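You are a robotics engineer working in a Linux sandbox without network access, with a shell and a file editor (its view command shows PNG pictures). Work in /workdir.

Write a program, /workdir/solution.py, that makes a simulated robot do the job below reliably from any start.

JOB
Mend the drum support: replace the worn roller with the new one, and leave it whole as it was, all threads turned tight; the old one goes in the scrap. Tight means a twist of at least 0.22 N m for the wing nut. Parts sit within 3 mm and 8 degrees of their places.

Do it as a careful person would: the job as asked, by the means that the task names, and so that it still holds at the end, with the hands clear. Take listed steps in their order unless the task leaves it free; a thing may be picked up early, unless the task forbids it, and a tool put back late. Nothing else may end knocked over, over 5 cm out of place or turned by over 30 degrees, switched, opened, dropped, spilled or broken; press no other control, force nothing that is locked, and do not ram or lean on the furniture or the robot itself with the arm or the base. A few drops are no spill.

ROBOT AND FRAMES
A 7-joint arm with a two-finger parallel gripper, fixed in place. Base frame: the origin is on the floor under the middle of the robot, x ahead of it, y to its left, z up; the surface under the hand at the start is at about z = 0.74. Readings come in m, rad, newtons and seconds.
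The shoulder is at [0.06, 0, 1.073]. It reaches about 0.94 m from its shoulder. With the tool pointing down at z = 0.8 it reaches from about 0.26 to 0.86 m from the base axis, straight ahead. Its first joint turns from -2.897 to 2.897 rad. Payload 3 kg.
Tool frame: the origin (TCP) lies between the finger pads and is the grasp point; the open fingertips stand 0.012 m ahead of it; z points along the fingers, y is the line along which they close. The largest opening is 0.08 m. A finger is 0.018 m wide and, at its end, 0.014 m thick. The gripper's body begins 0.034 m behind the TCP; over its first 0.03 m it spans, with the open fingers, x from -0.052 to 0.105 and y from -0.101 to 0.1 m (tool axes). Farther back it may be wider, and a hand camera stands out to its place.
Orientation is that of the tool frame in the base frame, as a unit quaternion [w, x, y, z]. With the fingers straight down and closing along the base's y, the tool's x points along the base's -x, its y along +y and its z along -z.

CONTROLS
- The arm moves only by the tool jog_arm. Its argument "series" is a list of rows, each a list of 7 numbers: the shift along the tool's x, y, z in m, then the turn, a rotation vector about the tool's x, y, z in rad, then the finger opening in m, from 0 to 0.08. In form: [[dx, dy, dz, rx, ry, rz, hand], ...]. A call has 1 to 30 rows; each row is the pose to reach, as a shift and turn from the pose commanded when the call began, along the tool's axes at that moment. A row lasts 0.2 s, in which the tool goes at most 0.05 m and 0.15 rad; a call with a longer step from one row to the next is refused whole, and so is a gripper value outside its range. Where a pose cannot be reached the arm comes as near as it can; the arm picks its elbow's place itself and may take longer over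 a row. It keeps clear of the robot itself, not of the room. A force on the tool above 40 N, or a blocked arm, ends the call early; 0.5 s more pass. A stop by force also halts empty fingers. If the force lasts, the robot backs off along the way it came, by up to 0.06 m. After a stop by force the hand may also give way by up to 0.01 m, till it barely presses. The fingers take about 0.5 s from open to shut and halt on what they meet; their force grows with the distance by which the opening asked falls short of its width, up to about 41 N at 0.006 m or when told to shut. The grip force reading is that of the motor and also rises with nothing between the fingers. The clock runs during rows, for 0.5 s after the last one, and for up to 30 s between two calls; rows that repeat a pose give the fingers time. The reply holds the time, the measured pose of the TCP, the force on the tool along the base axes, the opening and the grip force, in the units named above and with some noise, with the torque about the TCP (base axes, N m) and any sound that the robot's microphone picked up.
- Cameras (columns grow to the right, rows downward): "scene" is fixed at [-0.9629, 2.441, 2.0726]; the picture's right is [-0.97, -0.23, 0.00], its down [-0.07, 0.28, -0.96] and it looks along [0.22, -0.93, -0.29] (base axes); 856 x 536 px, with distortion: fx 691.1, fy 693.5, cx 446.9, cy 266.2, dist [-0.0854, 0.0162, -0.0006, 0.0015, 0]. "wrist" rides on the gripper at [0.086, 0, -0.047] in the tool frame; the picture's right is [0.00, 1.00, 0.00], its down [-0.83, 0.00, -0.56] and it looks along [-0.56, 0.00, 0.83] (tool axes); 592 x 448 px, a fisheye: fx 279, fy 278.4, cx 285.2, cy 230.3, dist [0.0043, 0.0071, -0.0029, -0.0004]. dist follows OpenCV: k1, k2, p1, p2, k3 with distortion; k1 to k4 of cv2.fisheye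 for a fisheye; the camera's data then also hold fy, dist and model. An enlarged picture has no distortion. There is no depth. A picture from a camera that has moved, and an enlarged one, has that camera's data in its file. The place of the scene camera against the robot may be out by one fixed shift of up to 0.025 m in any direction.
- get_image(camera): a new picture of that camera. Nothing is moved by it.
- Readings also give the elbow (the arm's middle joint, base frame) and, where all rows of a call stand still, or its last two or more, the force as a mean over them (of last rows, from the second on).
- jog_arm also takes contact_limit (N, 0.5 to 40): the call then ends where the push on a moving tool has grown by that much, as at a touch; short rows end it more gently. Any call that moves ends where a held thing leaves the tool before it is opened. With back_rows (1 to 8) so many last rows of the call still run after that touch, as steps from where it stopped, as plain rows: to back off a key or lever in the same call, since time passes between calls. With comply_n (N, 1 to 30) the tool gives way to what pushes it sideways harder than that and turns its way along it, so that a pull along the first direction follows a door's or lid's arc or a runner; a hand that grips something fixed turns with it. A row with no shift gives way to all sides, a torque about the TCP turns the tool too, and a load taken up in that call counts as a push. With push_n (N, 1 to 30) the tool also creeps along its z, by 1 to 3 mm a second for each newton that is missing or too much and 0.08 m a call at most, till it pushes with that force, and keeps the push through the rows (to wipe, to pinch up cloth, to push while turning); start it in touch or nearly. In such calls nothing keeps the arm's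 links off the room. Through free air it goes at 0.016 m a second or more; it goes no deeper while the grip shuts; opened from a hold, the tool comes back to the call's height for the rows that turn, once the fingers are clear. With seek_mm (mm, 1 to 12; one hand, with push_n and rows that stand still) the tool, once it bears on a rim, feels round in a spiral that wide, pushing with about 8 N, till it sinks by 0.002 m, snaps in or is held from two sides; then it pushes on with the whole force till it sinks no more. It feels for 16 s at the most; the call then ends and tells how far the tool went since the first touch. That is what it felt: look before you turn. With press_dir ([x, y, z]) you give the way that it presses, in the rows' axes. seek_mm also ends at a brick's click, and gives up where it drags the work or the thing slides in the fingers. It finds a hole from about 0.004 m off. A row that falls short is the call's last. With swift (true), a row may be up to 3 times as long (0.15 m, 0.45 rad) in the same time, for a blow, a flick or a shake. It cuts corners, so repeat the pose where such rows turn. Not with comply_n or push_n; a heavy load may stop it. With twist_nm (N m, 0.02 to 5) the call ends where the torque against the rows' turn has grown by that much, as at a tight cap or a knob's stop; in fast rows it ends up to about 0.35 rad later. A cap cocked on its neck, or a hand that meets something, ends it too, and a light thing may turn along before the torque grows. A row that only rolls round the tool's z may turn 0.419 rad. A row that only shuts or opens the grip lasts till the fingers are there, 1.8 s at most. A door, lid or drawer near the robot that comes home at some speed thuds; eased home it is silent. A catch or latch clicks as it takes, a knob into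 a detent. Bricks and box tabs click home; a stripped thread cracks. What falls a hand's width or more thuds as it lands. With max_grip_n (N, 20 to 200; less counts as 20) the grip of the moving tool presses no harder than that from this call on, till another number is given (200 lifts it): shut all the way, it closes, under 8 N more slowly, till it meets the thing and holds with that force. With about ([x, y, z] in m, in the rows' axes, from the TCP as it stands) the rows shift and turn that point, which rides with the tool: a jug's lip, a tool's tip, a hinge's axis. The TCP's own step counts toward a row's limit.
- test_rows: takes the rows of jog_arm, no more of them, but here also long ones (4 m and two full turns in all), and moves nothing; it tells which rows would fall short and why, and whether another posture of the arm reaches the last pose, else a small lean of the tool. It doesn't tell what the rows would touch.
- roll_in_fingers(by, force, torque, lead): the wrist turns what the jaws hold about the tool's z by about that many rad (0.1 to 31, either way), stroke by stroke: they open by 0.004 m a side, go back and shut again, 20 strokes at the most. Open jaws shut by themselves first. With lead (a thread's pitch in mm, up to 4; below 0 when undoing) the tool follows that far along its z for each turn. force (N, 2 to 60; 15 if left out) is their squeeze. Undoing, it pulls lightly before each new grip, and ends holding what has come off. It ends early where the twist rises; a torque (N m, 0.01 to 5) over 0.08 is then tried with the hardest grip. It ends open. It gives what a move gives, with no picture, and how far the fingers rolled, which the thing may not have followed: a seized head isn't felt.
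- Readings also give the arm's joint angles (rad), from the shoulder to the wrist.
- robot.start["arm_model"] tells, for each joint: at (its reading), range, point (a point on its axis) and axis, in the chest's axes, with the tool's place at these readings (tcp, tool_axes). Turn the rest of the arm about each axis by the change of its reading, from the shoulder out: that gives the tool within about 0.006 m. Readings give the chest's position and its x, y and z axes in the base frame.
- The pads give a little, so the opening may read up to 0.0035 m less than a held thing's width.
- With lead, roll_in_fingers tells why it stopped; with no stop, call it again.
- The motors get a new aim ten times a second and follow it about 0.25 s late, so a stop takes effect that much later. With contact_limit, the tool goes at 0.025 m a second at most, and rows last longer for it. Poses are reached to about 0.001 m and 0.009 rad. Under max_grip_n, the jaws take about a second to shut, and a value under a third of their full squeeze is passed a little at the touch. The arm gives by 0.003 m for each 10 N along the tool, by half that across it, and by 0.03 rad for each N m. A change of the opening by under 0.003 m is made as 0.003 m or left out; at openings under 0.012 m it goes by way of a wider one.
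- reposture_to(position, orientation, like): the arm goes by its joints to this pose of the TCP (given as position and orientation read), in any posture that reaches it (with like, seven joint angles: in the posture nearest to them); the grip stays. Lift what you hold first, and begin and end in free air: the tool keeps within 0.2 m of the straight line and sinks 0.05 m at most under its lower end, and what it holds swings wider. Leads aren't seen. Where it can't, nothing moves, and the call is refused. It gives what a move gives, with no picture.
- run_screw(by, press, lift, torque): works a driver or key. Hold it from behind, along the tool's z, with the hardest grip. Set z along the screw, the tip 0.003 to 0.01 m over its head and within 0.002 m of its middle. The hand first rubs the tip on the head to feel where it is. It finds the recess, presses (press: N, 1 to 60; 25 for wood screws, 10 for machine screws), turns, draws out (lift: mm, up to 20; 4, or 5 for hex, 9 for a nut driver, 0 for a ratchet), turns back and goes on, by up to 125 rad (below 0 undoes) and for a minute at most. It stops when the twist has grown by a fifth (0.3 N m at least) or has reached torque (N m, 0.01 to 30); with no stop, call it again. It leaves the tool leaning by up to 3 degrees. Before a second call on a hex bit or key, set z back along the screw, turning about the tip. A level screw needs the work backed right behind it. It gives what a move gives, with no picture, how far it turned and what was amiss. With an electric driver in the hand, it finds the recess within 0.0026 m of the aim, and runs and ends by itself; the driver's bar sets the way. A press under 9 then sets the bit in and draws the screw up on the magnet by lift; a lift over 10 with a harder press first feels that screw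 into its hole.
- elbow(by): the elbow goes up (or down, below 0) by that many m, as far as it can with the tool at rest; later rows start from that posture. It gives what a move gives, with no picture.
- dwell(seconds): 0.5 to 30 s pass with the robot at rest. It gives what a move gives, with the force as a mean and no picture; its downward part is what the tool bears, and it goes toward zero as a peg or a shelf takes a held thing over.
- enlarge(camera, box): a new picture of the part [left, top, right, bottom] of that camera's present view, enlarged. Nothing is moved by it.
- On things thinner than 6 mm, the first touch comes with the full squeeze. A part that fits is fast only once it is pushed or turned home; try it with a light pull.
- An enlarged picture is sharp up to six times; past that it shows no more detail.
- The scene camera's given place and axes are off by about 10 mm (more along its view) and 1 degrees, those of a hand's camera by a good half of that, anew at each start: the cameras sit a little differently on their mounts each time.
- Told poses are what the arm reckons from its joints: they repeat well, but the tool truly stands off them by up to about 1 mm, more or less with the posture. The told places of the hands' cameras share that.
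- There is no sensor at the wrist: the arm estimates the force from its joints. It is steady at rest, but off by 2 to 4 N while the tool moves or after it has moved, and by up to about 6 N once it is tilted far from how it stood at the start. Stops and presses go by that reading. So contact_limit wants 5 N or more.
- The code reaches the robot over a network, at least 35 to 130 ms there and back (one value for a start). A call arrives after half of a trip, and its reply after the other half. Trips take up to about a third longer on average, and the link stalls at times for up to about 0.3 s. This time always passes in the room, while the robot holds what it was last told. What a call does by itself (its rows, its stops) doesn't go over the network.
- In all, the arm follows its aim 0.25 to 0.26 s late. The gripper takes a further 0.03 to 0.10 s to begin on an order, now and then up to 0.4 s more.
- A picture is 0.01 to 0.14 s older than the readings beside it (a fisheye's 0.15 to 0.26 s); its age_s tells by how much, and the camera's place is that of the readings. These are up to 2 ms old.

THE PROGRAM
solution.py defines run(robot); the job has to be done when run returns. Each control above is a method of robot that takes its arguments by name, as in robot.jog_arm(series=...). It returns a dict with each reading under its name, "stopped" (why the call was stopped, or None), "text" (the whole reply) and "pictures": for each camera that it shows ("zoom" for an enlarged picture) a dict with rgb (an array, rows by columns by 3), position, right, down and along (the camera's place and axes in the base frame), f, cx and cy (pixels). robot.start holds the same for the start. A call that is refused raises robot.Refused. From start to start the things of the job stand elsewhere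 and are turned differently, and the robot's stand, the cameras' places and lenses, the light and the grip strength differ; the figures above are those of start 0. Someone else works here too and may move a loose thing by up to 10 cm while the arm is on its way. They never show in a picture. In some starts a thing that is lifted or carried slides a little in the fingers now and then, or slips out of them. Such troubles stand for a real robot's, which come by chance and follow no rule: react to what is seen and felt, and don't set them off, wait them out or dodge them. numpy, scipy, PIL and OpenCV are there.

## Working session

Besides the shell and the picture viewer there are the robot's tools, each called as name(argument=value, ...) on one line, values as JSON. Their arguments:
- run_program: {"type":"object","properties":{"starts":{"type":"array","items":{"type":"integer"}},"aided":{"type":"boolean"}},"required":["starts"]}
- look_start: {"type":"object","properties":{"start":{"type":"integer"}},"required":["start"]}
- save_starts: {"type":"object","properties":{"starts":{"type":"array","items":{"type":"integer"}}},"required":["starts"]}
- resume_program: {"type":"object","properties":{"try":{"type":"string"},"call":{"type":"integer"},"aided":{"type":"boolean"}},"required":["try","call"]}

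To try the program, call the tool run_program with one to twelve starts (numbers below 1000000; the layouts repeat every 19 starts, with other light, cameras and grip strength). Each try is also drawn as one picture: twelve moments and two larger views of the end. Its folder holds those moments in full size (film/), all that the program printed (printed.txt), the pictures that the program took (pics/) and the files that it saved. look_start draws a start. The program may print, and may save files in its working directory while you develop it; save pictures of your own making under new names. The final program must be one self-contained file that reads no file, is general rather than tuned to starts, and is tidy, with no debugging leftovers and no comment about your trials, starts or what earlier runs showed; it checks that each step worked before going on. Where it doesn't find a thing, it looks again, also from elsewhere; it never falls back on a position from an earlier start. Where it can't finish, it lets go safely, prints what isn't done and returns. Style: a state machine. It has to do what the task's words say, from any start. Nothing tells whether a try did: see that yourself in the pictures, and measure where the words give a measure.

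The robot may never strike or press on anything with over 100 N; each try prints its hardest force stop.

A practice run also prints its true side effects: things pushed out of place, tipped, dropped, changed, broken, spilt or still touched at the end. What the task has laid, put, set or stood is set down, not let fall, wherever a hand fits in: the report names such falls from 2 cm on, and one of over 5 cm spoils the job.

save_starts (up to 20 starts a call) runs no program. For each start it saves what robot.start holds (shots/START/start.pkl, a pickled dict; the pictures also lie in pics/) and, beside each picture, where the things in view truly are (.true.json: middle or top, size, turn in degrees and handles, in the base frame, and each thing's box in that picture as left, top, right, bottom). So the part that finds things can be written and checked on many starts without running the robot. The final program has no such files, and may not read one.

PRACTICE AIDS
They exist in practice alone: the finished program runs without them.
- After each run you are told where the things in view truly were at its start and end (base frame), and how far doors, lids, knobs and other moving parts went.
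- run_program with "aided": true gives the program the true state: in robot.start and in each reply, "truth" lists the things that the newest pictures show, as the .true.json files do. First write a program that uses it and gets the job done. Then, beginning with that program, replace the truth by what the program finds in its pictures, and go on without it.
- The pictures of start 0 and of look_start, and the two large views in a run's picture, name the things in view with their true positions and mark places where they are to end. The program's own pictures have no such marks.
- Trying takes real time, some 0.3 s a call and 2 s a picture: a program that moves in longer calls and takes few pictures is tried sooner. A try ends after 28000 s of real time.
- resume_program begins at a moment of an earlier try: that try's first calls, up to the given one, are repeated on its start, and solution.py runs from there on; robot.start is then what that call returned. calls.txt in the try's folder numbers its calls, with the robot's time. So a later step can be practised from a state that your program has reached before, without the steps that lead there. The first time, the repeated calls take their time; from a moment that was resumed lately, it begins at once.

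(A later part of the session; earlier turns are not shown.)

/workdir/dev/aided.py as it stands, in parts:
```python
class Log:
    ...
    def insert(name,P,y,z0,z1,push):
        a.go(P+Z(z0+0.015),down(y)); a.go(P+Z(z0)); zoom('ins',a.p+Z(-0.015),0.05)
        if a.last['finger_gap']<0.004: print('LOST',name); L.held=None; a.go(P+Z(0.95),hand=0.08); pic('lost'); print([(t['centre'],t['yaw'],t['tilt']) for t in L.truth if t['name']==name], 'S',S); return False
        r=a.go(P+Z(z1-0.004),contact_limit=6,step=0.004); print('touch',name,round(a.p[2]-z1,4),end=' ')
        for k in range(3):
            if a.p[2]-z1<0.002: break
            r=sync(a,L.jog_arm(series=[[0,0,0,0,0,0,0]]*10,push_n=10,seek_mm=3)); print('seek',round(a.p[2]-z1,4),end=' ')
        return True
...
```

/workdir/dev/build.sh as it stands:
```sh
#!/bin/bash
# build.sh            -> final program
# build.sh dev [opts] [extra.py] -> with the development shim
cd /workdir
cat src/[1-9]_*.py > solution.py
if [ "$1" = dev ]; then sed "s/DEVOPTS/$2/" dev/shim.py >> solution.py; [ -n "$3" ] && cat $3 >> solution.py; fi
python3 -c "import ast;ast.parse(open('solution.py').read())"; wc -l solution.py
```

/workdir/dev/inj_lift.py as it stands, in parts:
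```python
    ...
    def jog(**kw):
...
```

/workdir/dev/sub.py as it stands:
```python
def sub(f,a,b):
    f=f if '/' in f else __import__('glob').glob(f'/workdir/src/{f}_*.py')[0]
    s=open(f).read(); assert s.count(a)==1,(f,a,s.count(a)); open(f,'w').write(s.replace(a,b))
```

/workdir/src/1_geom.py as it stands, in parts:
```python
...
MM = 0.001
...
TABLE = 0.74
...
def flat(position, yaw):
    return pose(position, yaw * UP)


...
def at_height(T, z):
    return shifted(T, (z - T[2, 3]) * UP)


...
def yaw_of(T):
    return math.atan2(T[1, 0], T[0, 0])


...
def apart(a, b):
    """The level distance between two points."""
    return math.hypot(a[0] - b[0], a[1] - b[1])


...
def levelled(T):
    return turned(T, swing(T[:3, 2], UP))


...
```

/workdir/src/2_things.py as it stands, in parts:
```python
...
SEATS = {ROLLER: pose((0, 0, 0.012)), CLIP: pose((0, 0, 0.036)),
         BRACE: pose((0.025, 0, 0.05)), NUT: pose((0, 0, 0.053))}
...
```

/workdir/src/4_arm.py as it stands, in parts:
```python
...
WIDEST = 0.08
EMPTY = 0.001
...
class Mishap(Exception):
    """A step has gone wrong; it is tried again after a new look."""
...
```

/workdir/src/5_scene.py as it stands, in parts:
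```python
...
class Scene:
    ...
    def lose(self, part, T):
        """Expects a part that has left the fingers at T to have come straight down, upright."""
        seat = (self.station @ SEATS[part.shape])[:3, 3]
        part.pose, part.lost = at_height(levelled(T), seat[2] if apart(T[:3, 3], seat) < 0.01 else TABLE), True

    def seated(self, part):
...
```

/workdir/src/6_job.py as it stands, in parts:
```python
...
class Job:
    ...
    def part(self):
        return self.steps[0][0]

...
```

run_program(starts=[21,28,24,36,11,3], aided=true)

```text
start 21: the program ran to its end; ended at 2517 s after 1360 calls; force stops 1, the hardest at 40 N; side effects: none; picture: runs/023_start21/film.png
truly, at the start (base frame, m): roller middle [0.61, 0.13, 0.764], turned -90.0 degrees; shaft brace middle [0.635, 0.13, 0.795], turned -90.0 degrees; roller middle [0.713, -0.167, 0.752], turned -21.0 degrees; shaft brace middle [0.635, -0.03, 0.795], turned -90.0 degrees; triangle clip middle [0.613, 0.13, 0.78], turned -90.0 degrees; wing nut middle [0.61, 0.13, 0.805], turned -90.0 degrees; triangle clip middle [0.613, -0.03, 0.78], turned -90.0 degrees; wing nut middle [0.61, -0.03, 0.805], turned -90.0 degrees; worn roller middle [0.61, -0.03, 0.764], turned -90.0 degrees; scrap top [0.61, 0.33, 0.744], turned -90.0 degrees; leaflet middle [0.842, 0.123, 0.873], turned -91.0 degrees
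truly, at the end (base frame, m): roller middle [0.61, 0.13, 0.764], turned -90.0 degrees; shaft brace middle [0.635, 0.13, 0.795], turned -90.0 degrees; roller middle [0.61, -0.03, 0.764], turned 9.0 degrees; shaft brace middle [0.636, -0.03, 0.795], turned 90.0 degrees; triangle clip middle [0.613, 0.13, 0.78], turned -90.0 degrees; wing nut middle [0.61, 0.13, 0.805], turned -90.0 degrees; triangle clip middle [0.613, -0.03, 0.78], turned -90.0 degrees; worn roller middle [0.609, 0.328, 0.756], turned -45.0 degrees; scrap top [0.611, 0.33, 0.744], turned -90.0 degrees; scrap tray middle [0.611, 0.33, 0.754], turned -90.0 degrees; leaflet middle [0.857, 0.159, 0.873], turned -88.0 degrees
wing nut: it has slipped out of the fingers
brace: it has slipped out of the fingers
clip: it has slipped out of the fingers
worn roller: it has slipped out of the fingers
new roller: it has slipped out of the fingers
clip: it has slipped out of the fingers
brace: it has slipped out of the fingers
wing nut: it has slipped out of the fingers
The new roller is fitted and made fast; the worn one is in the scrap tray.
calls 1360 pics 340 t 2516.8

start 28: the program ran to its end; ended at 2459 s after 1301 calls; force stops 0; side effects: none; picture: runs/023_start28/film.png
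truly, at the start (base frame, m): roller middle [0.481, 0.523, 0.764], turned -45.0 degrees; shaft brace middle [0.498, 0.541, 0.795], turned -45.0 degrees; roller middle [0.651, 0.249, 0.752], turned 122.0 degrees; shaft brace middle [0.612, 0.428, 0.795], turned -45.0 degrees; triangle clip middle [0.483, 0.525, 0.78], turned -45.0 degrees; wing nut middle [0.481, 0.523, 0.805], turned -45.0 degrees; triangle clip middle [0.596, 0.412, 0.78], turned -45.0 degrees; wing nut middle [0.594, 0.41, 0.805], turned -45.0 degrees; worn roller middle [0.594, 0.41, 0.764], turned -45.0 degrees; scrap top [0.339, 0.665, 0.744], turned -45.0 degrees
truly, at the end (base frame, m): roller middle [0.481, 0.523, 0.764], turned -45.0 degrees; shaft brace middle [0.498, 0.541, 0.795], turned -45.0 degrees; triangle clip middle [0.483, 0.525, 0.78], turned -45.0 degrees; wing nut middle [0.481, 0.523, 0.805], turned -45.0 degrees; worn roller middle [0.339, 0.663, 0.756], turned -43.0 degrees; scrap top [0.34, 0.665, 0.744], turned -45.0 degrees; scrap tray middle [0.34, 0.665, 0.754], turned -45.0 degrees
wing nut: it has slipped out of the fingers
brace: it has slipped out of the fingers
brace: it is not where it was
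brace: the fingers have not closed on it properly
clip: it has slipped out of the fingers
worn roller: it has slipped out of the fingers
new roller: it has slipped out of the fingers
clip: it has slipped out of the fingers
brace: it has slipped out of the fingers
wing nut: it has slipped out of the fingers
The new roller is fitted and made fast; the worn one is in the scrap tray.
calls 1301 pics 316 t 2458.8

start 24: the program ran to its end; ended at 1837 s after 1057 calls; force stops 1, the hardest at 48 N; side effects: none; picture: runs/023_start24/film.png
truly, at the start (base frame, m): roller middle [0.61, 0.03, 0.764], turned -90.0 degrees; shaft brace middle [0.635, 0.03, 0.795], turned -90.0 degrees; roller middle [0.539, -0.312, 0.752], turned -163.0 degrees; shaft brace middle [0.635, -0.13, 0.795], turned -90.0 degrees; triangle clip middle [0.613, 0.03, 0.78], turned -90.0 degrees; wing nut middle [0.61, 0.03, 0.805], turned -90.0 degrees; triangle clip middle [0.613, -0.13, 0.78], turned -90.0 degrees; wing nut middle [0.61, -0.13, 0.805], turned -90.0 degrees; worn roller middle [0.61, -0.13, 0.764], turned -90.0 degrees; scrap top [0.61, 0.23, 0.744], turned -90.0 degrees; leaflet middle [0.822, 0.004, 0.873], turned -94.0 degrees
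truly, at the end (base frame, m): roller middle [0.61, 0.03, 0.764], turned -90.0 degrees; shaft brace middle [0.635, 0.03, 0.795], turned -90.0 degrees; roller middle [0.61, -0.13, 0.764], turned -166.0 degrees; shaft brace middle [0.636, -0.13, 0.795], turned -90.0 degrees; triangle clip middle [0.613, 0.03, 0.78], turned -90.0 degrees; wing nut middle [0.61, 0.03, 0.805], turned -90.0 degrees; triangle clip middle [0.613, -0.13, 0.78], turned -90.0 degrees; wing nut middle [0.61, -0.13, 0.805], turned -96.0 degrees; worn roller middle [0.608, 0.23, 0.756], turned -31.0 degrees; scrap top [0.61, 0.23, 0.744], turned -90.0 degrees; scrap tray middle [0.61, 0.23, 0.754], turned -90.0 degrees; leaflet middle [0.878, 0.038, 0.873], turned -82.0 degrees
wing nut: it has slipped out of the fingers
brace: it has slipped out of the fingers
clip: it has slipped out of the fingers
worn roller: it has slipped out of the fingers
new roller: it is not where it was
new roller: it has slipped out of the fingers
clip: it has slipped out of the fingers
brace: it has slipped out of the fingers
brace: it could only be nudged
brace: the fingers have not closed on it properly
brace: it could only be nudged
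brace: it could only be nudged
brace: it could only be nudged
brace: it could only be nudged
brace: it could only be nudged
brace: it could only be nudged
wing nut: it has slipped out of the fingers
The new roller is fitted and made fast; the worn one is in the scrap tray.
calls 1057 pics 216 t 1836.5

start 36: the program ran to its end; ended at 483 s after 332 calls; force stops 12, the hardest at 78 N; side effects: none; picture: runs/023_start36/film.png
truly, at the start (base frame, m): roller middle [0.66, 0.13, 0.764], turned -90.0 degrees; shaft brace middle [0.685, 0.13, 0.795], turned -90.0 degrees; roller middle [0.536, -0.084, 0.752], turned 44.0 degrees; shaft brace middle [0.685, -0.03, 0.795], turned -90.0 degrees; triangle clip middle [0.663, 0.13, 0.78], turned -90.0 degrees; wing nut middle [0.66, 0.13, 0.805], turned -90.0 degrees; triangle clip middle [0.663, -0.03, 0.78], turned -90.0 degrees; wing nut middle [0.66, -0.03, 0.805], turned -90.0 degrees; worn roller middle [0.66, -0.03, 0.764], turned -90.0 degrees; scrap top [0.66, 0.33, 0.744], turned -90.0 degrees
truly, at the end (base frame, m): roller middle [0.66, 0.13, 0.764], turned -90.0 degrees; shaft brace middle [0.685, 0.13, 0.795], turned -90.0 degrees; roller middle [0.536, -0.084, 0.752], turned 44.0 degrees; shaft brace middle [0.52, 0.11, 0.745], turned -77.0 degrees; triangle clip middle [0.663, 0.13, 0.78], turned -90.0 degrees; wing nut middle [0.66, 0.13, 0.805], turned -90.0 degrees; triangle clip middle [0.439, -0.055, 0.744], turned -142.0 degrees; wing nut middle [0.521, 0.03, 0.752], turned 4.0 degrees; worn roller middle [0.66, -0.03, 0.764], turned -89.0 degrees; scrap top [0.66, 0.33, 0.744], turned -90.0 degrees; leaflet middle [0.884, 0.13, 0.873], turned -96.0 degrees
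wing nut: it has slipped out of the fingers
brace: it has slipped out of the fingers
clip: it has slipped out of the fingers
worn roller: it has slipped out of the fingers
worn roller: the arm has met something
worn roller: the arm has met something
worn roller: the arm has met something
worn roller: the arm has met something
worn roller: the arm has met something
worn roller: the arm has met something
worn roller: the arm has met something
worn roller: the arm has met something
worn roller: the arm has met something
worn roller: the arm has met something
worn roller: the arm has met something
worn roller: the arm has met something
Stopped, as too much has gone wrong with the worn roller. Not done: scrapping the worn roller; fitting the new roller; fitting the clip; fitting the brace; fitting the wing nut.
calls 332 pics 51 t 482.8

start 11: the program ran to its end; ended at 1008 s after 691 calls; force stops 0; side effects: none; picture: runs/023_start11/film.png
truly, at the start (base frame, m): roller middle [0.375, 0.629, 0.764], turned -45.0 degrees; shaft brace middle [0.392, 0.647, 0.795], turned -45.0 degrees; roller middle [0.591, 0.421, 0.752], turned 172.0 degrees; shaft brace middle [0.506, 0.534, 0.795], turned -45.0 degrees; triangle clip middle [0.377, 0.631, 0.78], turned -45.0 degrees; wing nut middle [0.375, 0.629, 0.805], turned -45.0 degrees; triangle clip middle [0.49, 0.518, 0.78], turned -45.0 degrees; wing nut middle [0.488, 0.516, 0.805], turned -45.0 degrees; worn roller middle [0.488, 0.516, 0.764], turned -45.0 degrees; scrap top [0.233, 0.771, 0.744], turned -45.0 degrees
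truly, at the end (base frame, m): roller middle [0.375, 0.629, 0.764], turned -44.0 degrees; shaft brace middle [0.392, 0.647, 0.795], turned -45.0 degrees; triangle clip middle [0.377, 0.631, 0.78], turned -44.0 degrees; wing nut middle [0.375, 0.629, 0.805], turned -45.0 degrees; worn roller middle [0.235, 0.772, 0.756], turned -1.0 degrees; scrap top [0.233, 0.771, 0.744], turned -45.0 degrees; scrap tray middle [0.233, 0.771, 0.754], turned -45.0 degrees; leaflet middle [0.575, 0.745, 0.873], turned -39.0 degrees
wing nut: it has slipped out of the fingers
brace: it has slipped out of the fingers
clip: it has slipped out of the fingers
worn roller: it has slipped out of the fingers
new roller: it is not where it was
new roller: it has slipped out of the fingers
clip: it has slipped out of the fingers
brace: it has slipped out of the fingers
brace: it has slipped out of the fingers
wing nut: it has slipped out of the fingers
The new roller is fitted and made fast; the worn one is in the scrap tray.
calls 691 pics 115 t 1007.6

start 3: the program ran to its end; ended at 1057 s after 713 calls; force stops 0; side effects: none; picture: runs/023_start3/film.png
truly, at the start (base frame, m): roller middle [0.41, 0.594, 0.764], turned -45.0 degrees; shaft brace middle [0.428, 0.612, 0.795], turned -45.0 degrees; roller middle [0.675, 0.437, 0.752], turned -168.0 degrees; shaft brace middle [0.541, 0.499, 0.795], turned -45.0 degrees; triangle clip middle [0.412, 0.596, 0.78], turned -45.0 degrees; wing nut middle [0.41, 0.594, 0.805], turned -45.0 degrees; triangle clip middle [0.525, 0.483, 0.78], turned -45.0 degrees; wing nut middle [0.523, 0.481, 0.805], turned -45.0 degrees; worn roller middle [0.523, 0.481, 0.764], turned -45.0 degrees; scrap top [0.269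, 0.735, 0.744], turned -45.0 degrees
truly, at the end (base frame, m): roller middle [0.41, 0.594, 0.764], turned -45.0 degrees; shaft brace middle [0.428, 0.612, 0.795], turned -45.0 degrees; roller middle [0.523, 0.481, 0.764], turned 151.0 degrees; shaft brace middle [0.541, 0.498, 0.795], turned -45.0 degrees; triangle clip middle [0.412, 0.596, 0.78], turned -45.0 degrees; wing nut middle [0.41, 0.594, 0.805], turned -45.0 degrees; triangle clip middle [0.524, 0.478, 0.78], turned -165.0 degrees; wing nut middle [0.523, 0.481, 0.805], turned 134.0 degrees; worn roller middle [0.269, 0.734, 0.756], turned 0.0 degrees; scrap top [0.269, 0.736, 0.744], turned -45.0 degrees; scrap tray middle [0.269, 0.736, 0.754], turned -45.0 degrees; leaflet middle [0.614, 0.78, 0.873], turned -54.0 degrees
wing nut: it has slipped out of the fingers
brace: it has slipped out of the fingers
clip: it has slipped out of the fingers
worn roller: it has slipped out of the fingers
new roller: it has slipped out of the fingers
clip: it has slipped out of the fingers
brace: it has slipped out of the fingers
wing nut: it has slipped out of the fingers
The new roller is fitted and made fast; the worn one is in the scrap tray.
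calls 713 pics 122 t 1057.3
```

```bash
cd /workdir; grep -n "INJECTED" runs/023_start36/trace.txt | tail -1; awk '/INJECTED/{n++} n>=4' runs/023_start36/trace.txt | cut -c1-220 | head -40
```

```text
185:INJECTED DROP at [0.6601, -0.0309, 0.8398]
INJECTED DROP at [0.6601, -0.0309, 0.8398]
MISHAP it has slipped out of the fingers
check_worn call 299 t439.2 p[ 0.6601 -0.0309  0.8396] gap0.0778 push0.1
      pic 49 call 302
    match 0.015 ['0.89 worn roller [ 0.66   -0.0303  0.763 ] yaw-0 tilt0.2 e[ 0.  -0.3 -1. ] dyaw-0.0 ttilt0']
      q [(0.89+0.18j)]
      pic 50 call 305
  confirm 0.88 worn roller [ 0.6601 -0.0302  0.763 ] yaw-1 tilt0.2 e[ 0.1 -0.2 -1. ] dyaw-0.2 ttilt0
      q [0.87, 0.32, 0.36, 0.32, 0.29, 0.88, 0.33, 0.3, 0.87, 0.88, 0.87, 0.88, 0.88, 0.88]
      pic 51 call 308
pick_worn call 308 t450.7 p[0.5175 0.0386 1.0731] gap0.0778 push-0.3
      #313 t459.8 {'contact_limit': 6} p[0.6601, -0.0303, 0.7776] F[0.0, 0.0, -2.2] T0.05 gap0.0778  [] 
  held 0.058 True pitch 0 level 0 gap 0.0567
lift_worn call 314 t461.3 p[ 0.6605 -0.0302  0.7777] gap0.0567 push0.0
scrap_worn call 315 t463.3 p[ 0.6602 -0.0299  0.7971] gap0.057 push0.2
      #316 t464.3 {} p[0.6602, -0.03, 0.7973] F[-0.5, -0.1, -2.9] T-0.19 gap0.0115 stopped in row 1: the held thing left the tool; th [] 
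MISHAP the arm has met something
park_worn call 316 t464.3 p[ 0.6602 -0.03    0.7973] gap0.0115 push0.3
      #317 t465.4 {} p[0.6597, -0.0298, 0.7978] F[0.8, -0.8, -3.2] T-0.14 gap0.0118 stopped in row 3: the force on the tool passed its [] 
MISHAP the arm has met something
park_worn call 317 t465.4 p[ 0.6597 -0.0298  0.7978] gap0.0118 push0.0
      #318 t466.6 {} p[0.6597, -0.0297, 0.7979] F[4.7, -0.1, -3.6] T-0.17 gap0.0115 stopped in row 3: the force on the tool passed its [] 
MISHAP the arm has met something
park_worn call 318 t466.6 p[ 0.6597 -0.0297  0.7979] gap0.0115 push-0.4
      #319 t467.7 {} p[0.6597, -0.0298, 0.7979] F[2.7, -0.1, -3.4] T0.01 gap0.0115 stopped in row 3: the force on the tool passed its [] 
MISHAP the arm has met something
park_worn call 319 t467.7 p[ 0.6597 -0.0298  0.7979] gap0.0115 push-0.2
      #320 t468.8 {} p[0.6596, -0.0297, 0.7979] F[4.0, -0.4, -3.5] T0.06 gap0.0115 stopped in row 3: the force on the tool passed its [] 
MISHAP the arm has met something
park_worn call 320 t468.8 p[ 0.6596 -0.0297  0.7979] gap0.0115 push-0.3
      #321 t470.0 {} p[0.6594, -0.0298, 0.7985] F[2.4, 0.0, -4.3] T0.01 gap0.0118 stopped in row 3: the force on the tool passed its [] 
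MISHAP the arm has met something
park_worn call 321 t470.0 p[ 0.6594 -0.0298  0.7985] gap0.0118 push-1.1
      #322 t471.2 {} p[0.6593, -0.0298, 0.7985] F[4.8, 0.2, -4.1] T-0.04 gap0.0115 stopped in row 3: the force on the tool passed its [] 
MISHAP the arm has met something
park_worn call 322 t471.2 p[ 0.6593 -0.0298  0.7985] gap0.0115 push-0.9
      #323 t472.3 {} p[0.659, -0.0298, 0.7996] F[-2.3, 0.3, 4.6] T-0.02 gap0.0118 stopped in row 3: the force on the tool passed its [] 
MISHAP the arm has met something
park_worn call 324 t473.1 p[ 0.659  -0.0298  0.7996] gap0.0115 push-10.1
      #325 t474.2 {} p[0.659, -0.0298, 0.7996] F[6.4, 0.1, -10.2] T-0.25 gap0.0115 stopped in row 3: the force on the tool passed its [] 
```

View /workdir/runs/023_start36/film.png

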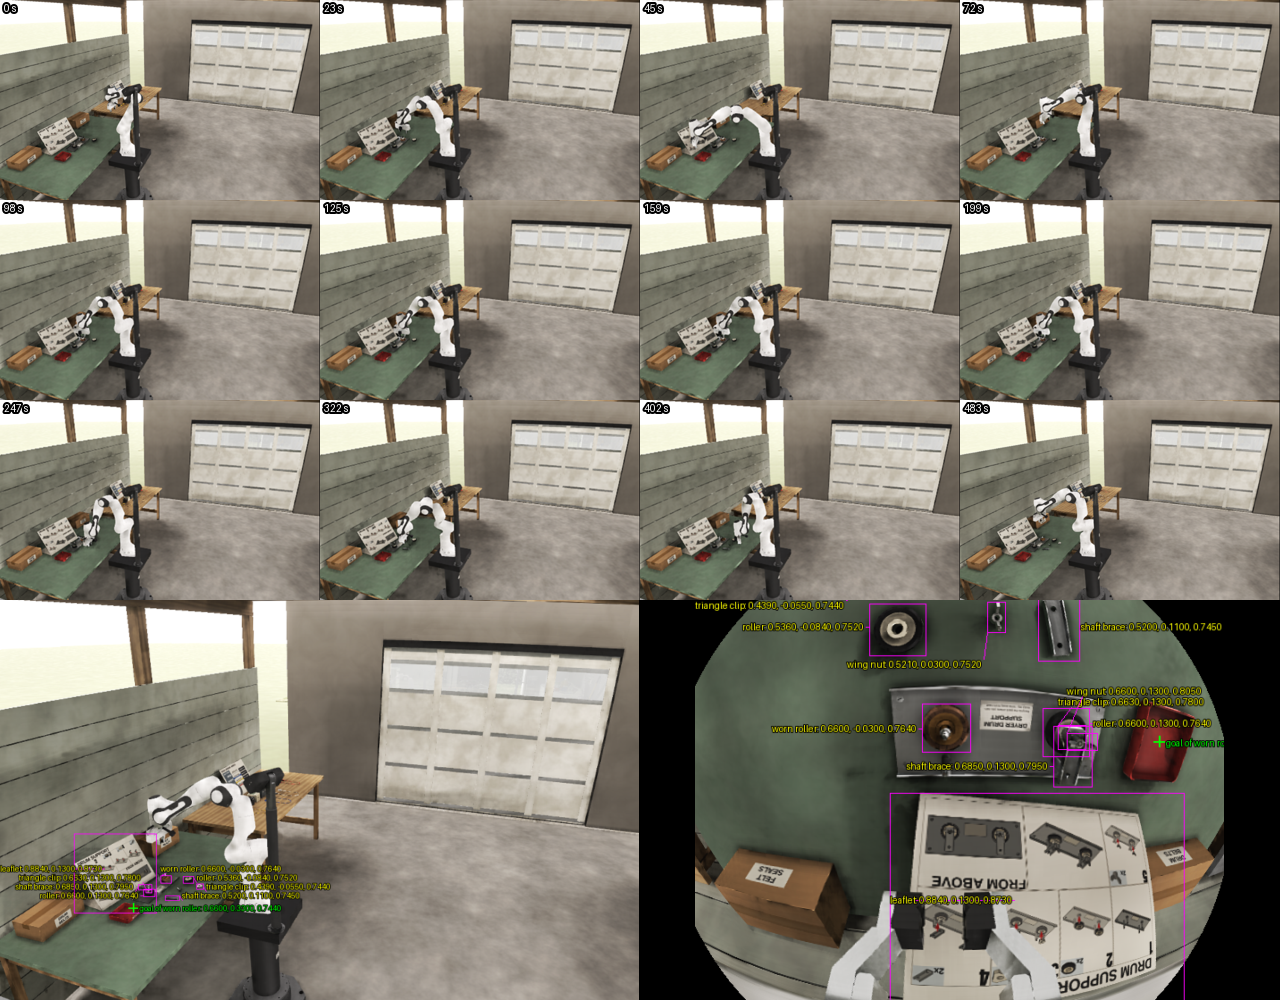

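```bash
cd /workdir; python3 - <<'E'
import sys; sys.path.insert(0,'dev')
from sub import sub
sub('4','''        self.opening = WIDEST
        self.holding = False
''','''        self.opening = self.gripped = WIDEST
        self.holding = False
''')
sub('4','''        as_told = not (reply["stopped"] or "out of reach" in self.text or "push_n" in options)
        self.aim = path[-1] if as_told else self.pose
        if self.holding and self.gap < EMPTY:
            self.holding = False
            raise Mishap("it has slipped out of the fingers")
        if reply["stopped"] and not options:
            raise Mishap("the arm has met something")
        return not reply["stopped"]
''','''        stop = reply["stopped"] or ""
        self.aim = self.pose if stop or "out of reach" in self.text or "push_n" in options else path[-1]
        if self.holding and (self.gap < EMPTY or "left the tool" in stop or stop and self.gap < self.gripped - 4 * MM):
            self.holding = False
            raise Mishap("it has slipped out of the fingers")
        if stop and not options:
            raise Mishap("the arm has met something")
        return not stop
''')
sub('4','''        if not self.jog([self.aim], max_grip_n=100):
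            self.jog([self.aim])
''','''        if not self.jog([self.aim], max_grip_n=100):
            self.jog([self.aim])
        self.gripped = self.gap
''')
E
grep -h "left the tool" runs/*/trace.txt | cut -c1-170 | head -20; for r in 21 28 24 11; do echo == $r; dev/sum.py 023_start$r | cut -c1-150; done
```

```text
      #123 {} p[0.6267, -0.148, 0.8303] F[-0.4, -2.2, -3.2] T0.07 gap0.0 stopped in row 8: the held thing left the tool; th [] 
      #407 {} p[0.3721, 0.3403, 0.8091] F[2.1, 0.8, 0.9] T-0.06 gap0.0 stopped in row 3: the held thing left the tool; th [] 
      #422 {} p[0.5211, 0.0504, 0.8283] F[-1.3, 0.5, -1.1] T0.1 gap0.0 stopped in row 1: the held thing left the tool; th [] 
      #698 t1195.4 {} p[0.5697, -0.162, 0.8202] F[0.3, 0.7, 0.6] T-0.04 gap0.0 stopped in row 4: the held thing left the tool; th [] 
      #245 t372.2 {} p[0.6852, -0.0298, 0.8246] F[-1.0, 0.0, 0.1] T0.09 gap0.0 stopped in row 7: the held thing left the tool; th [] 
      #693 t1146.1 {} p[0.5583, -0.0154, 0.8143] F[0.4, 1.4, -1.2] T0.04 gap0.0 stopped in row 3: the held thing left the tool; th [] 
      #635 t1112.8 {'contact_limit': 6} p[0.5569, 0.4158, 0.7651] F[-1.9, 2.8, -0.5] T-0.01 gap0.0 stopped in row 10: the held thing left the tool; t [] 
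      #660 t1156.6 {} p[0.6134, 0.4545, 0.829] F[-0.3, 1.6, -0.9] T0.02 gap0.0 stopped in row 7: the held thing left the tool; th [] 
      #390 t622.9 {} p[0.6601, 0.05, 0.8494] F[2.0, -0.7, 0.0] T0.07 gap0.0 stopped in row 6: the held thing left the tool; th [] 
      #752 t1390.9 {} p[0.6513, -0.339, 0.8391] F[0.3, -0.6, 1.0] T-0.23 gap0.0 stopped in row 4: the held thing left the tool; th [] 
      #538 t1018.6 {} p[0.6624, -0.1281, 0.8721] F[2.2, -0.8, 1.2] T-0.35 gap0.0 stopped in row 4: the held thing left the tool; th [] 
      #693 t1296.9 {} p[0.6259, 0.4451, 0.8512] F[0.4, -0.4, -2.5] T-0.23 gap0.0 stopped in row 2: the held thing left the tool; th [] 
      #727 t1371.8 {} p[0.5792, 0.4522, 0.8185] F[1.3, 1.1, -1.2] T-0.08 gap0.0 stopped in row 13: the held thing left the tool; t [] 
      #776 t1478.7 {} p[0.6338, 0.3383, 0.8082] F[1.6, -0.8, -0.2] T-0.14 gap0.0 stopped in row 13: the held thing left the tool; t [] 
      #906 t1808.6 {} p[0.6316, 0.3523, 0.802] F[1.6, -0.4, -1.9] T-0.02 gap0.0 stopped in row 9: the held thing left the tool; th [] 
      #935 t1871.0 {} p[0.6079, 0.3567, 0.8344] F[0.0, 0.0, 1.0] T-0.23 gap0.0 stopped in row 2: the held thing left the tool; th [] 
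      #961 t1931.4 {} p[0.5867, 0.3265, 0.8083] F[-1.5, 0.7, -2.8] T0.0 gap0.0 stopped in row 13: the held thing left the tool; t [] 
      #983 t1986.9 {} p[0.5612, 0.3435, 0.7965] F[1.0, -0.4, -0.2] T-0.05 gap0.0 stopped in row 10: the held thing left the tool; t [] 
      #1016 t2065.0 {} p[0.6421, 0.3428, 0.8009] F[-1.1, -2.1, -1.5] T-0.23 gap0.0 stopped in row 13: the held thing left the tool; t [] 
      #1043 t2127.6 {} p[0.622, 0.3416, 0.8095] F[-0.3, -0.8, -1.3] T-0.18 gap0.0 stopped in row 13: the held thing left the tool; t [] 
== 21
DROP wing call 140 z0.8404]
  0.84 [0.61 -0.0302 0.8105] y5 t0.1/0 e0.5 after 8 max 0.33 | 0.013 True p 0 l 0 gap 0.0113
  0.87 [0.4704 -0.0298 0.7515] y-94 t0.3/0 e0.5
DROP brace call 264 z0.8328]
  0.54 [0.6456 0.0698 0.7487] y-46 t179.6/180 e0.6 after 5 max 0.23
  0.55 [0.6453 0.0699 0.7485] y-46 t178.8/180 e0.5 after 1 max 0.45
  0.59 [0.6456 0.0699 0.7485] y134 t179.6/180 e0.6
  0.57 [0.6455 0.0699 0.7488] y134 t179.8/180 e0.5 after 9 max 0.3
  0.57 [0.6454 0.0699 0.7487] y134 t179.6/180 e0.4 after 3 max 0.29
   (5 other, max 0.27) | 0.0293 False p -20 l 160 gap 0.0256
  0.61 [0.4213 -0.1024 0.7447] y164 t179.3/105 e32.3 after 1 max 0.0
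   (29 other, max 0.6) | 0.026 False p 50 l -130 gap 0.0256
  0.82 [0.4668 0.0877 0.7447] y97 t0.7/0 e0.3 after 1 max 0.0
DROP clip call 950 z0.8321]
  0.73 [0.6129 -0.0298 0.7813] y2 t1.7/0 e0.9 | 0.032 True p 0 l 0 gap 0.0306
  0.83 [0.4655 -0.1052 0.7434] y134 t0.9/0 e4.5
DROP worn call 999 z0.8271]
  0.86 [0.6107 -0.0303 0.7631] y1 t0.2/0 e0.9 | 0.058 True p 0 l 0 gap 0.0569
  0.88 [0.6091 0.3282 0.755] y45 t0.2/0 e1.0
DROP new call 1051 z0.8428]
  0.78 [0.6105 -0.0301 0.7632] y15 t0.1/0 e0.8
DROP clip call 1082 z0.8342]
  0.73 [0.6133 -0.0303 0.7809] y-0 t0.5/0 e0.3 | 0.032 True p 0 l 0 gap 0.0308
  0.83 [0.6087 -0.0272 0.7798] y120 t0.9/0 e4.3
DROP brace call 1139 z0.8341]
  0.81 [0.6359 -0.0295 0.8012] y180 t11.6/12 e0.8 | 0.0268 False p 0 l -11 gap 0.0256
  0.87 [0.4696 0.0502 0.7447] y-174 t0.2/0 e0.6 | 0.026 True p 0 l 0 gap 0.0252
  0.81 [0.6358 -0.0298 0.7946] y-180 t0.2/0 e0.4
DROP wing call 1217 z0.8351]
  0.88 [0.6099 -0.0302 0.8107] y-151 t0.4/0 e0.3 | 0.013 True p 0 l 0 gap 0.0115
  0.8 [0.61 -0.0301 0.8044] y177 t0.2/0 e0.6
== 28
DROP wing call 142 z0.8413]
  0.88 [0.5929 0.4095 0.8105] y44 t0.5/0 e1.1 | 0.013 True p 0 l 0 gap 0.0115
  0.87 [0.4919 0.3291 0.7519] y128 t0.7/0 e1.1
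DROP brace call 194 z0.8325]
   (26 other, max 0.53)
 it is not where it was @473
  0.45 [0.6085 0.4279 0.7918] y45 t87.8/0 e3.2 after 7 max 0.45
   (19 other, max 0.51)
 the fingers have not closed on it properly @771
  0.86 [0.6109 0.4269 0.7949] y45 t0.6/0 e1.1 after 3 max 0.0 | 0.026 True p 0 l 0 gap 0.025
  0.92 [0.432 0.3884 0.7448] y-133 t0.8/0 e1.0
DROP clip call 861 z0.8319]
  0.71 [0.519 0.3401 0.7522] y58 t62.7/62 e0.9 after 1 max 0.0 | 0.0371 False p 0 l 63 gap 0.0352
  0.92 [0.4521 0.2294 0.7435] y-138 t0.6/0 e1.9
DROP worn call 925 z0.8267]
  0.84 [0.5932 0.4093 0.7633] y45 t0.8/0 e0.8 | 0.058 True p 0 l 0 gap 0.057
  0.89 [0.338 0.6616 0.7553] y44 t0.8/0 e1.4
DROP new call 975 z0.8434]
  0.82 [0.593 0.4098 0.7632] y14 t0.8/0 e1.0
DROP clip call 1005 z0.8328]
  0.82 [0.59 0.4099 0.7808] y166 t1.6/0 e6.0 | 0.032 True p 0 l 0 gap 0.0304
  0.83 [0.5902 0.4101 0.7797] y165 t0.4/0 e5.8
DROP brace call 1061 z0.832]
  0.87 [0.6131 0.422 0.7987] y35 t14.6/16 e1.0 | 0.0275 False p 0 l 5 gap 0.0262
  0.89 [0.553 0.2689 0.7451] y-152 t0.7/0 e1.1 | 0.026 True p 0 l 0 gap 0.025
  0.82 [0.6099 0.4268 0.7946] y-135 t0.5/0 e1.2
DROP wing call 1144 z0.8351]
  0.86 [0.5931 0.4094 0.8104] y-108 t0.4/0 e0.9 | 0.013 True p 0 l 0 gap 0.0115
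  0.86 [0.5933 0.4091 0.8049] y-158 t0.5/0 e0.9
== 24
DROP wing call 144 z0.8423]
  0.89 [0.6103 -0.1302 0.8096] y177 t0.4/0 e1.4 | 0.013 True p 0 l 0 gap 0.0115
  0.82 [0.4715 -0.1089 0.7522] y-105 t0.4/0 e0.5
DROP brace call 197 z0.8319]
  0.75 [0.6298 -0.0877 0.7487] y179 t0.5/0 e0.3 after 3 max 0.14 | 0.026 False p 35 l 35 gap 0.0248
  0.86 [0.4299 -0.1911 0.7458] y-27 t0.5/0 e0.8
DROP clip call 278 z0.833]
  0.91 [0.6078 -0.1285 0.7806] y145 t1.4/0 e5.2 after 12 max 0.37 | 0.032 True p 0 l 0 gap 0.0306
  0.84 [0.4653 -0.0275 0.7441] y146 t0.5/0 e4.7
DROP worn call 431 z0.8398]
  0.79 [0.6099 -0.1299 0.7628] y-0 t0.3/0 e1.2 | 0.058 True p 0 l 0 gap 0.0562
  0.75 [0.6082 0.2295 0.755] y60 t0.6/0 e1.0
 it is not where it was @476
  0.82 [0.5388 -0.3127 0.7511] y13 t0.5/0 e0.9 | 0.058 True p 0 l 0 gap 0.0569
DROP new call 494 z0.8437]
  0.84 [0.6093 -0.1304 0.7628] y13 t0.4/0 e1.2
DROP clip call 528 z0.8345]
  0.83 [0.61 -0.127 0.7808] y87 t0.9/0 e4.0 | 0.032 True p 0 l 0 gap 0.0306
  0.74 [0.613 -0.13 0.7794] y-0 t1.3/0 e0.6
DROP brace call 585 z0.8334]
  0.66 [0.656 -0.0833 0.7427] y101 t171.9/0 e6.3 after 1 max 0.0
 it could only be nudged @619
  0.52 [0.6693 -0.0861 0.747] y-92 t167.3/0 e2.0
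  0.8 [0.6673 -0.0849 0.7492] y92 t0.9/0 e0.7
 the fingers have not closed on it properly @652
  0.72 [0.6682 -0.0843 0.7487] y-90 t0.4/0 e0.8
 it could only be nudged @668
  0.73 [0.6688 -0.0851 0.7471] y-91 t4.2/0 e1.9
 it could only be nudged @682
  0.78 [0.6684 -0.0853 0.7476] y91 t1.9/0 e1.4
 it could only be nudged @696
  0.74 [0.6688 -0.0851 0.7469] y-90 t6.0/0 e2.1
 it could only be nudged @710
  0.79 [0.6554 -0.0537 0.7479] y-88 t1.5/0 e1.1 after 10 max 0.23
 it could only be nudged @819
  0.76 [0.6613 -0.0542 0.7475] y77 t0.8/0 e1.5
 it could only be nudged @833
  0.73 [0.6568 -0.0476 0.7479] y69 t0.5/0 e1.1 | 0.026 False p 10 l 10 gap 0.0248
  0.82 [0.4709 -0.029 0.746] y176 t0.5/0 e1.0 | 0.026 True p 0 l 0 gap 0.0248
  0.84 [0.636 -0.1298 0.7945] y0 t0.8/0 e0.5
DROP wing call 910 z0.835]
  0.93 [0.6098 -0.1303 0.81] y29 t0.5/0 e1.0 | 0.013 True p 0 l 0 gap 0.0115
  0.85 [0.61 -0.13 0.8042] y174 t0.2/0 e0.8
== 11
DROP wing call 151 z0.8408]
  0.94 [0.4882 0.5162 0.8102] y52 t0.3/0 e0.8 | 0.013 True p 0 l 0 gap 0.0118
  0.9 [0.408 0.4174 0.7512] y140 t0.3/0 e0.8
DROP brace call 202 z0.8332]
  0.75 [0.4011 0.6144 0.7484] y51 t0.3/0 e0.6 after 3 max 0.24 | 0.026 False p -20 l -20 gap 0.0251
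  0.87 [0.3476 0.4765 0.7454] y60 t0.6/0 e0.6
DROP clip call 287 z0.8322]
  0.88 [0.4907 0.5181 0.7808] y32 t1.2/0 e0.7 | 0.032 True p 0 l 0 gap 0.031
  0.92 [0.468 0.3556 0.7438] y11 t1.0/0 e1.0
DROP worn call 337 z0.8399]
  0.9 [0.4883 0.5163 0.7629] y43 t0.2/0 e1.1 | 0.058 True p 0 l 0 gap 0.057
  0.86 [0.2352 0.7715 0.7555] y90 t0.6/0 e0.5
 it is not where it was @381
  0.88 [0.5367 0.3907 0.751] y-30 t0.1/0 e1.0 after 1 max 0.0 | 0.058 True p 0 l 0 gap 0.057
DROP new call 414 z0.8438]
  0.81 [0.488 0.5158 0.7632] y29 t0.4/0 e0.8
DROP clip call 443 z0.8327]
  0.86 [0.4908 0.5176 0.7815] y33 t1.3/0 e0.8 | 0.032 True p 0 l 0 gap 0.031
  0.89 [0.4851 0.5168 0.7801] y165 t1.1/0 e4.9
 it has slipped out of the fingers @495
  0.92 [0.3476 0.4765 0.7446] y60 t0.4/0 e0.6 | 0.026 True p 0 l 0 gap 0.0254
DROP brace call 512 z0.8345]
  0.82 [0.5065 0.5341 0.7945] y-135 t0.4/0 e0.5
DROP wing call 542 z0.8352]
  0.91 [0.4882 0.5161 0.8103] y-107 t0.1/0 e0.7 | 0.013 True p 0 l 0 gap 0.0118
  0.87 [0.4882 0.5162 0.8043] y-141 t0.3/0 e0.7
```

```bash
cd /workdir; awk '/INJECTED/{n++} n==1' runs/023_start21/trace.txt | cut -c1-200 | head -16; echo; awk '/INJECTED/{n++} n==2' runs/023_start28/trace.txt | cut -c1-200 | head -24;  echo; awk '/INJECTED/{n++} n==3' runs/023_start24/trace.txt | cut -c1-200 | head -16
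```

```text
INJECTED DROP at [0.582, -0.0293, 0.8404]
MISHAP it has slipped out of the fingers
check_wing call 143 t199.1 p[ 0.582  -0.0293  0.8403] gap0.0329 push-0.7
      pic 21 call 147
    match 0.015 []
      q [0.21, 0.41, 0.36, 0.41, 0.32]
      pic 22 call 149
    match 0.015 []
      q [0.19, 0.18, 0.21, 0.19, 0.28]
  confirm 0 ('NONE', array([ 0.582, -0.029,  0.74 ]))
      pic 23 call 152
   round [0.564 0.04 ] 0.025479379898262832
      pic 24 call 155
    match 0.025479379898262832 ['0.48 wing nut [0.5591 0.0228 0.755 ] yaw176 tilt18.1 e[-50.9  52.8 -56. ] dyaw-8.5 ttilt0']
      q [(0.48+0j), 0.35, 0.33, 0.29, 0.29, 0.25]
      pic 25 call 157

INJECTED DROP at [0.5836, 0.4207, 0.8325]
MISHAP it has slipped out of the fingers
check_brace call 198 t290.0 p[0.5837 0.4208 0.8328] gap0.0461 push-0.1
      pic 32 call 202
    match 0.015 []
      q [0.12, 0.07, 0.09]
      pic 33 call 205
    match 0.015 []
  confirm 0 ('NONE', array([0.584, 0.421, 0.74 ]))
      pic 34 call 208
   round [0.586 0.526] 0.04950418164155428
      pic 35 call 211
    match 0.04950418164155428 []
      q [0.4, 0.38, 0.37, 0.37, 0.34, 0.33]
   round [0.692 0.42 ] 0.04950418164155428
      pic 36 call 214
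    match 0.04950418164155428 ['0.71 brace [0.6741 0.4385 0.7561] yaw135 tilt67.9 e[ 63.1  10.5 -38.9] dyaw-89.6 ttilt0', '0.57 brace [0.6743 0.4324 0.7662] yaw-37 tilt67.8 e[ 63.3   4.4 -28.8] dyaw-8
      q [(0.71-0.06j), (0.57-0.07j), (0.49-0.07j), (0.46-0.07j), (0.46-0.06j), (0.44-0.06j)]
      pic 37 call 217
    match 0.015 ['0.68 brace [0.6801 0.4327 0.7559] yaw135 tilt67.5 e[ 69.1   4.7 -39.1] dyaw-89.6 ttilt0', '0.60 brace [0.66   0.4529 0.7558] yaw134 tilt67.5 e[ 49.   24.9 -39.2] dyaw89.2 ttilt0']
      q [(0.68-0.07j), (0.6-0.05j), 0.33, 0.33, 0.32]
      pic 38 call 220
    match 0.015 []
      q [0.2, 0.3, 0.28, 0.25, 0.31, 0.37, 0.27]

INJECTED DROP at [0.5849, -0.1159, 0.833]
MISHAP it has slipped out of the fingers
check_clip call 282 t423.7 p[ 0.585  -0.1159  0.833 ] gap0.0515 push-1.6
      pic 51 call 286
    match 0.015 []
      q [0.1, 0.2, 0.09, 0.34, 0.29]
      pic 52 call 289
    match 0.015 []
      q [0.25, 0.19, 0.21, 0.11, 0.14]
  confirm 0 ('NONE', array([ 0.586, -0.114,  0.74 ]))
      pic 53 call 292
   round [ 0.778 -0.216] 0.025582307808537128
  JOINTS 293 [-2.862, -1.286, 1.941, 1.037, 1.134, 1.417, -0.379] [0.7977, -0.2221, 0.9006] [0.381, 0.012, 1.133]
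      pic 54 call 295
    match 0.025582307808537128 ['0.69 clip [ 0.7575 -0.1937  0.7578] yaw0 tilt90.4 e[144.5 -64.7 -23.2] dyaw-24.7 ttilt0', '0.69 clip [ 0.7527 -0.1937  0.7602] yaw180 tilt89.6 e[139.7 -64.7 -20.8] dya
      q [(0.69-0.01j), (0.69-0.01j), (0.52-0.07j), (0.52-0.07j), (0.52-0.08j), (0.48-0.08j)]
```

```bash
cd /workdir; python3 - <<'E'
import sys; sys.path.insert(0,'dev')
from sub import sub
sub('5','''        """Expects a part that has left the fingers at T to have come straight down, upright."""
        seat = (self.station @ SEATS[part.shape])[:3, 3]
        part.pose, part.lost = at_height(levelled(T), seat[2] if apart(T[:3, 3], seat) < 0.01 else TABLE), True
''','''        """Expects a part that has left the fingers at T to be back on the shaft, or upright on the table below."""
        seat = (self.station @ SEATS[part.shape])[:3, 3]
        place = seat if apart(T[:3, 3], seat) < 0.05 else (*T[:2, 3], TABLE)
        part.pose, part.lost = flat(place, yaw_of(levelled(T))), True
''')
E
dev/build.sh dev "save=1"
```

```text
1727 solution.py
```

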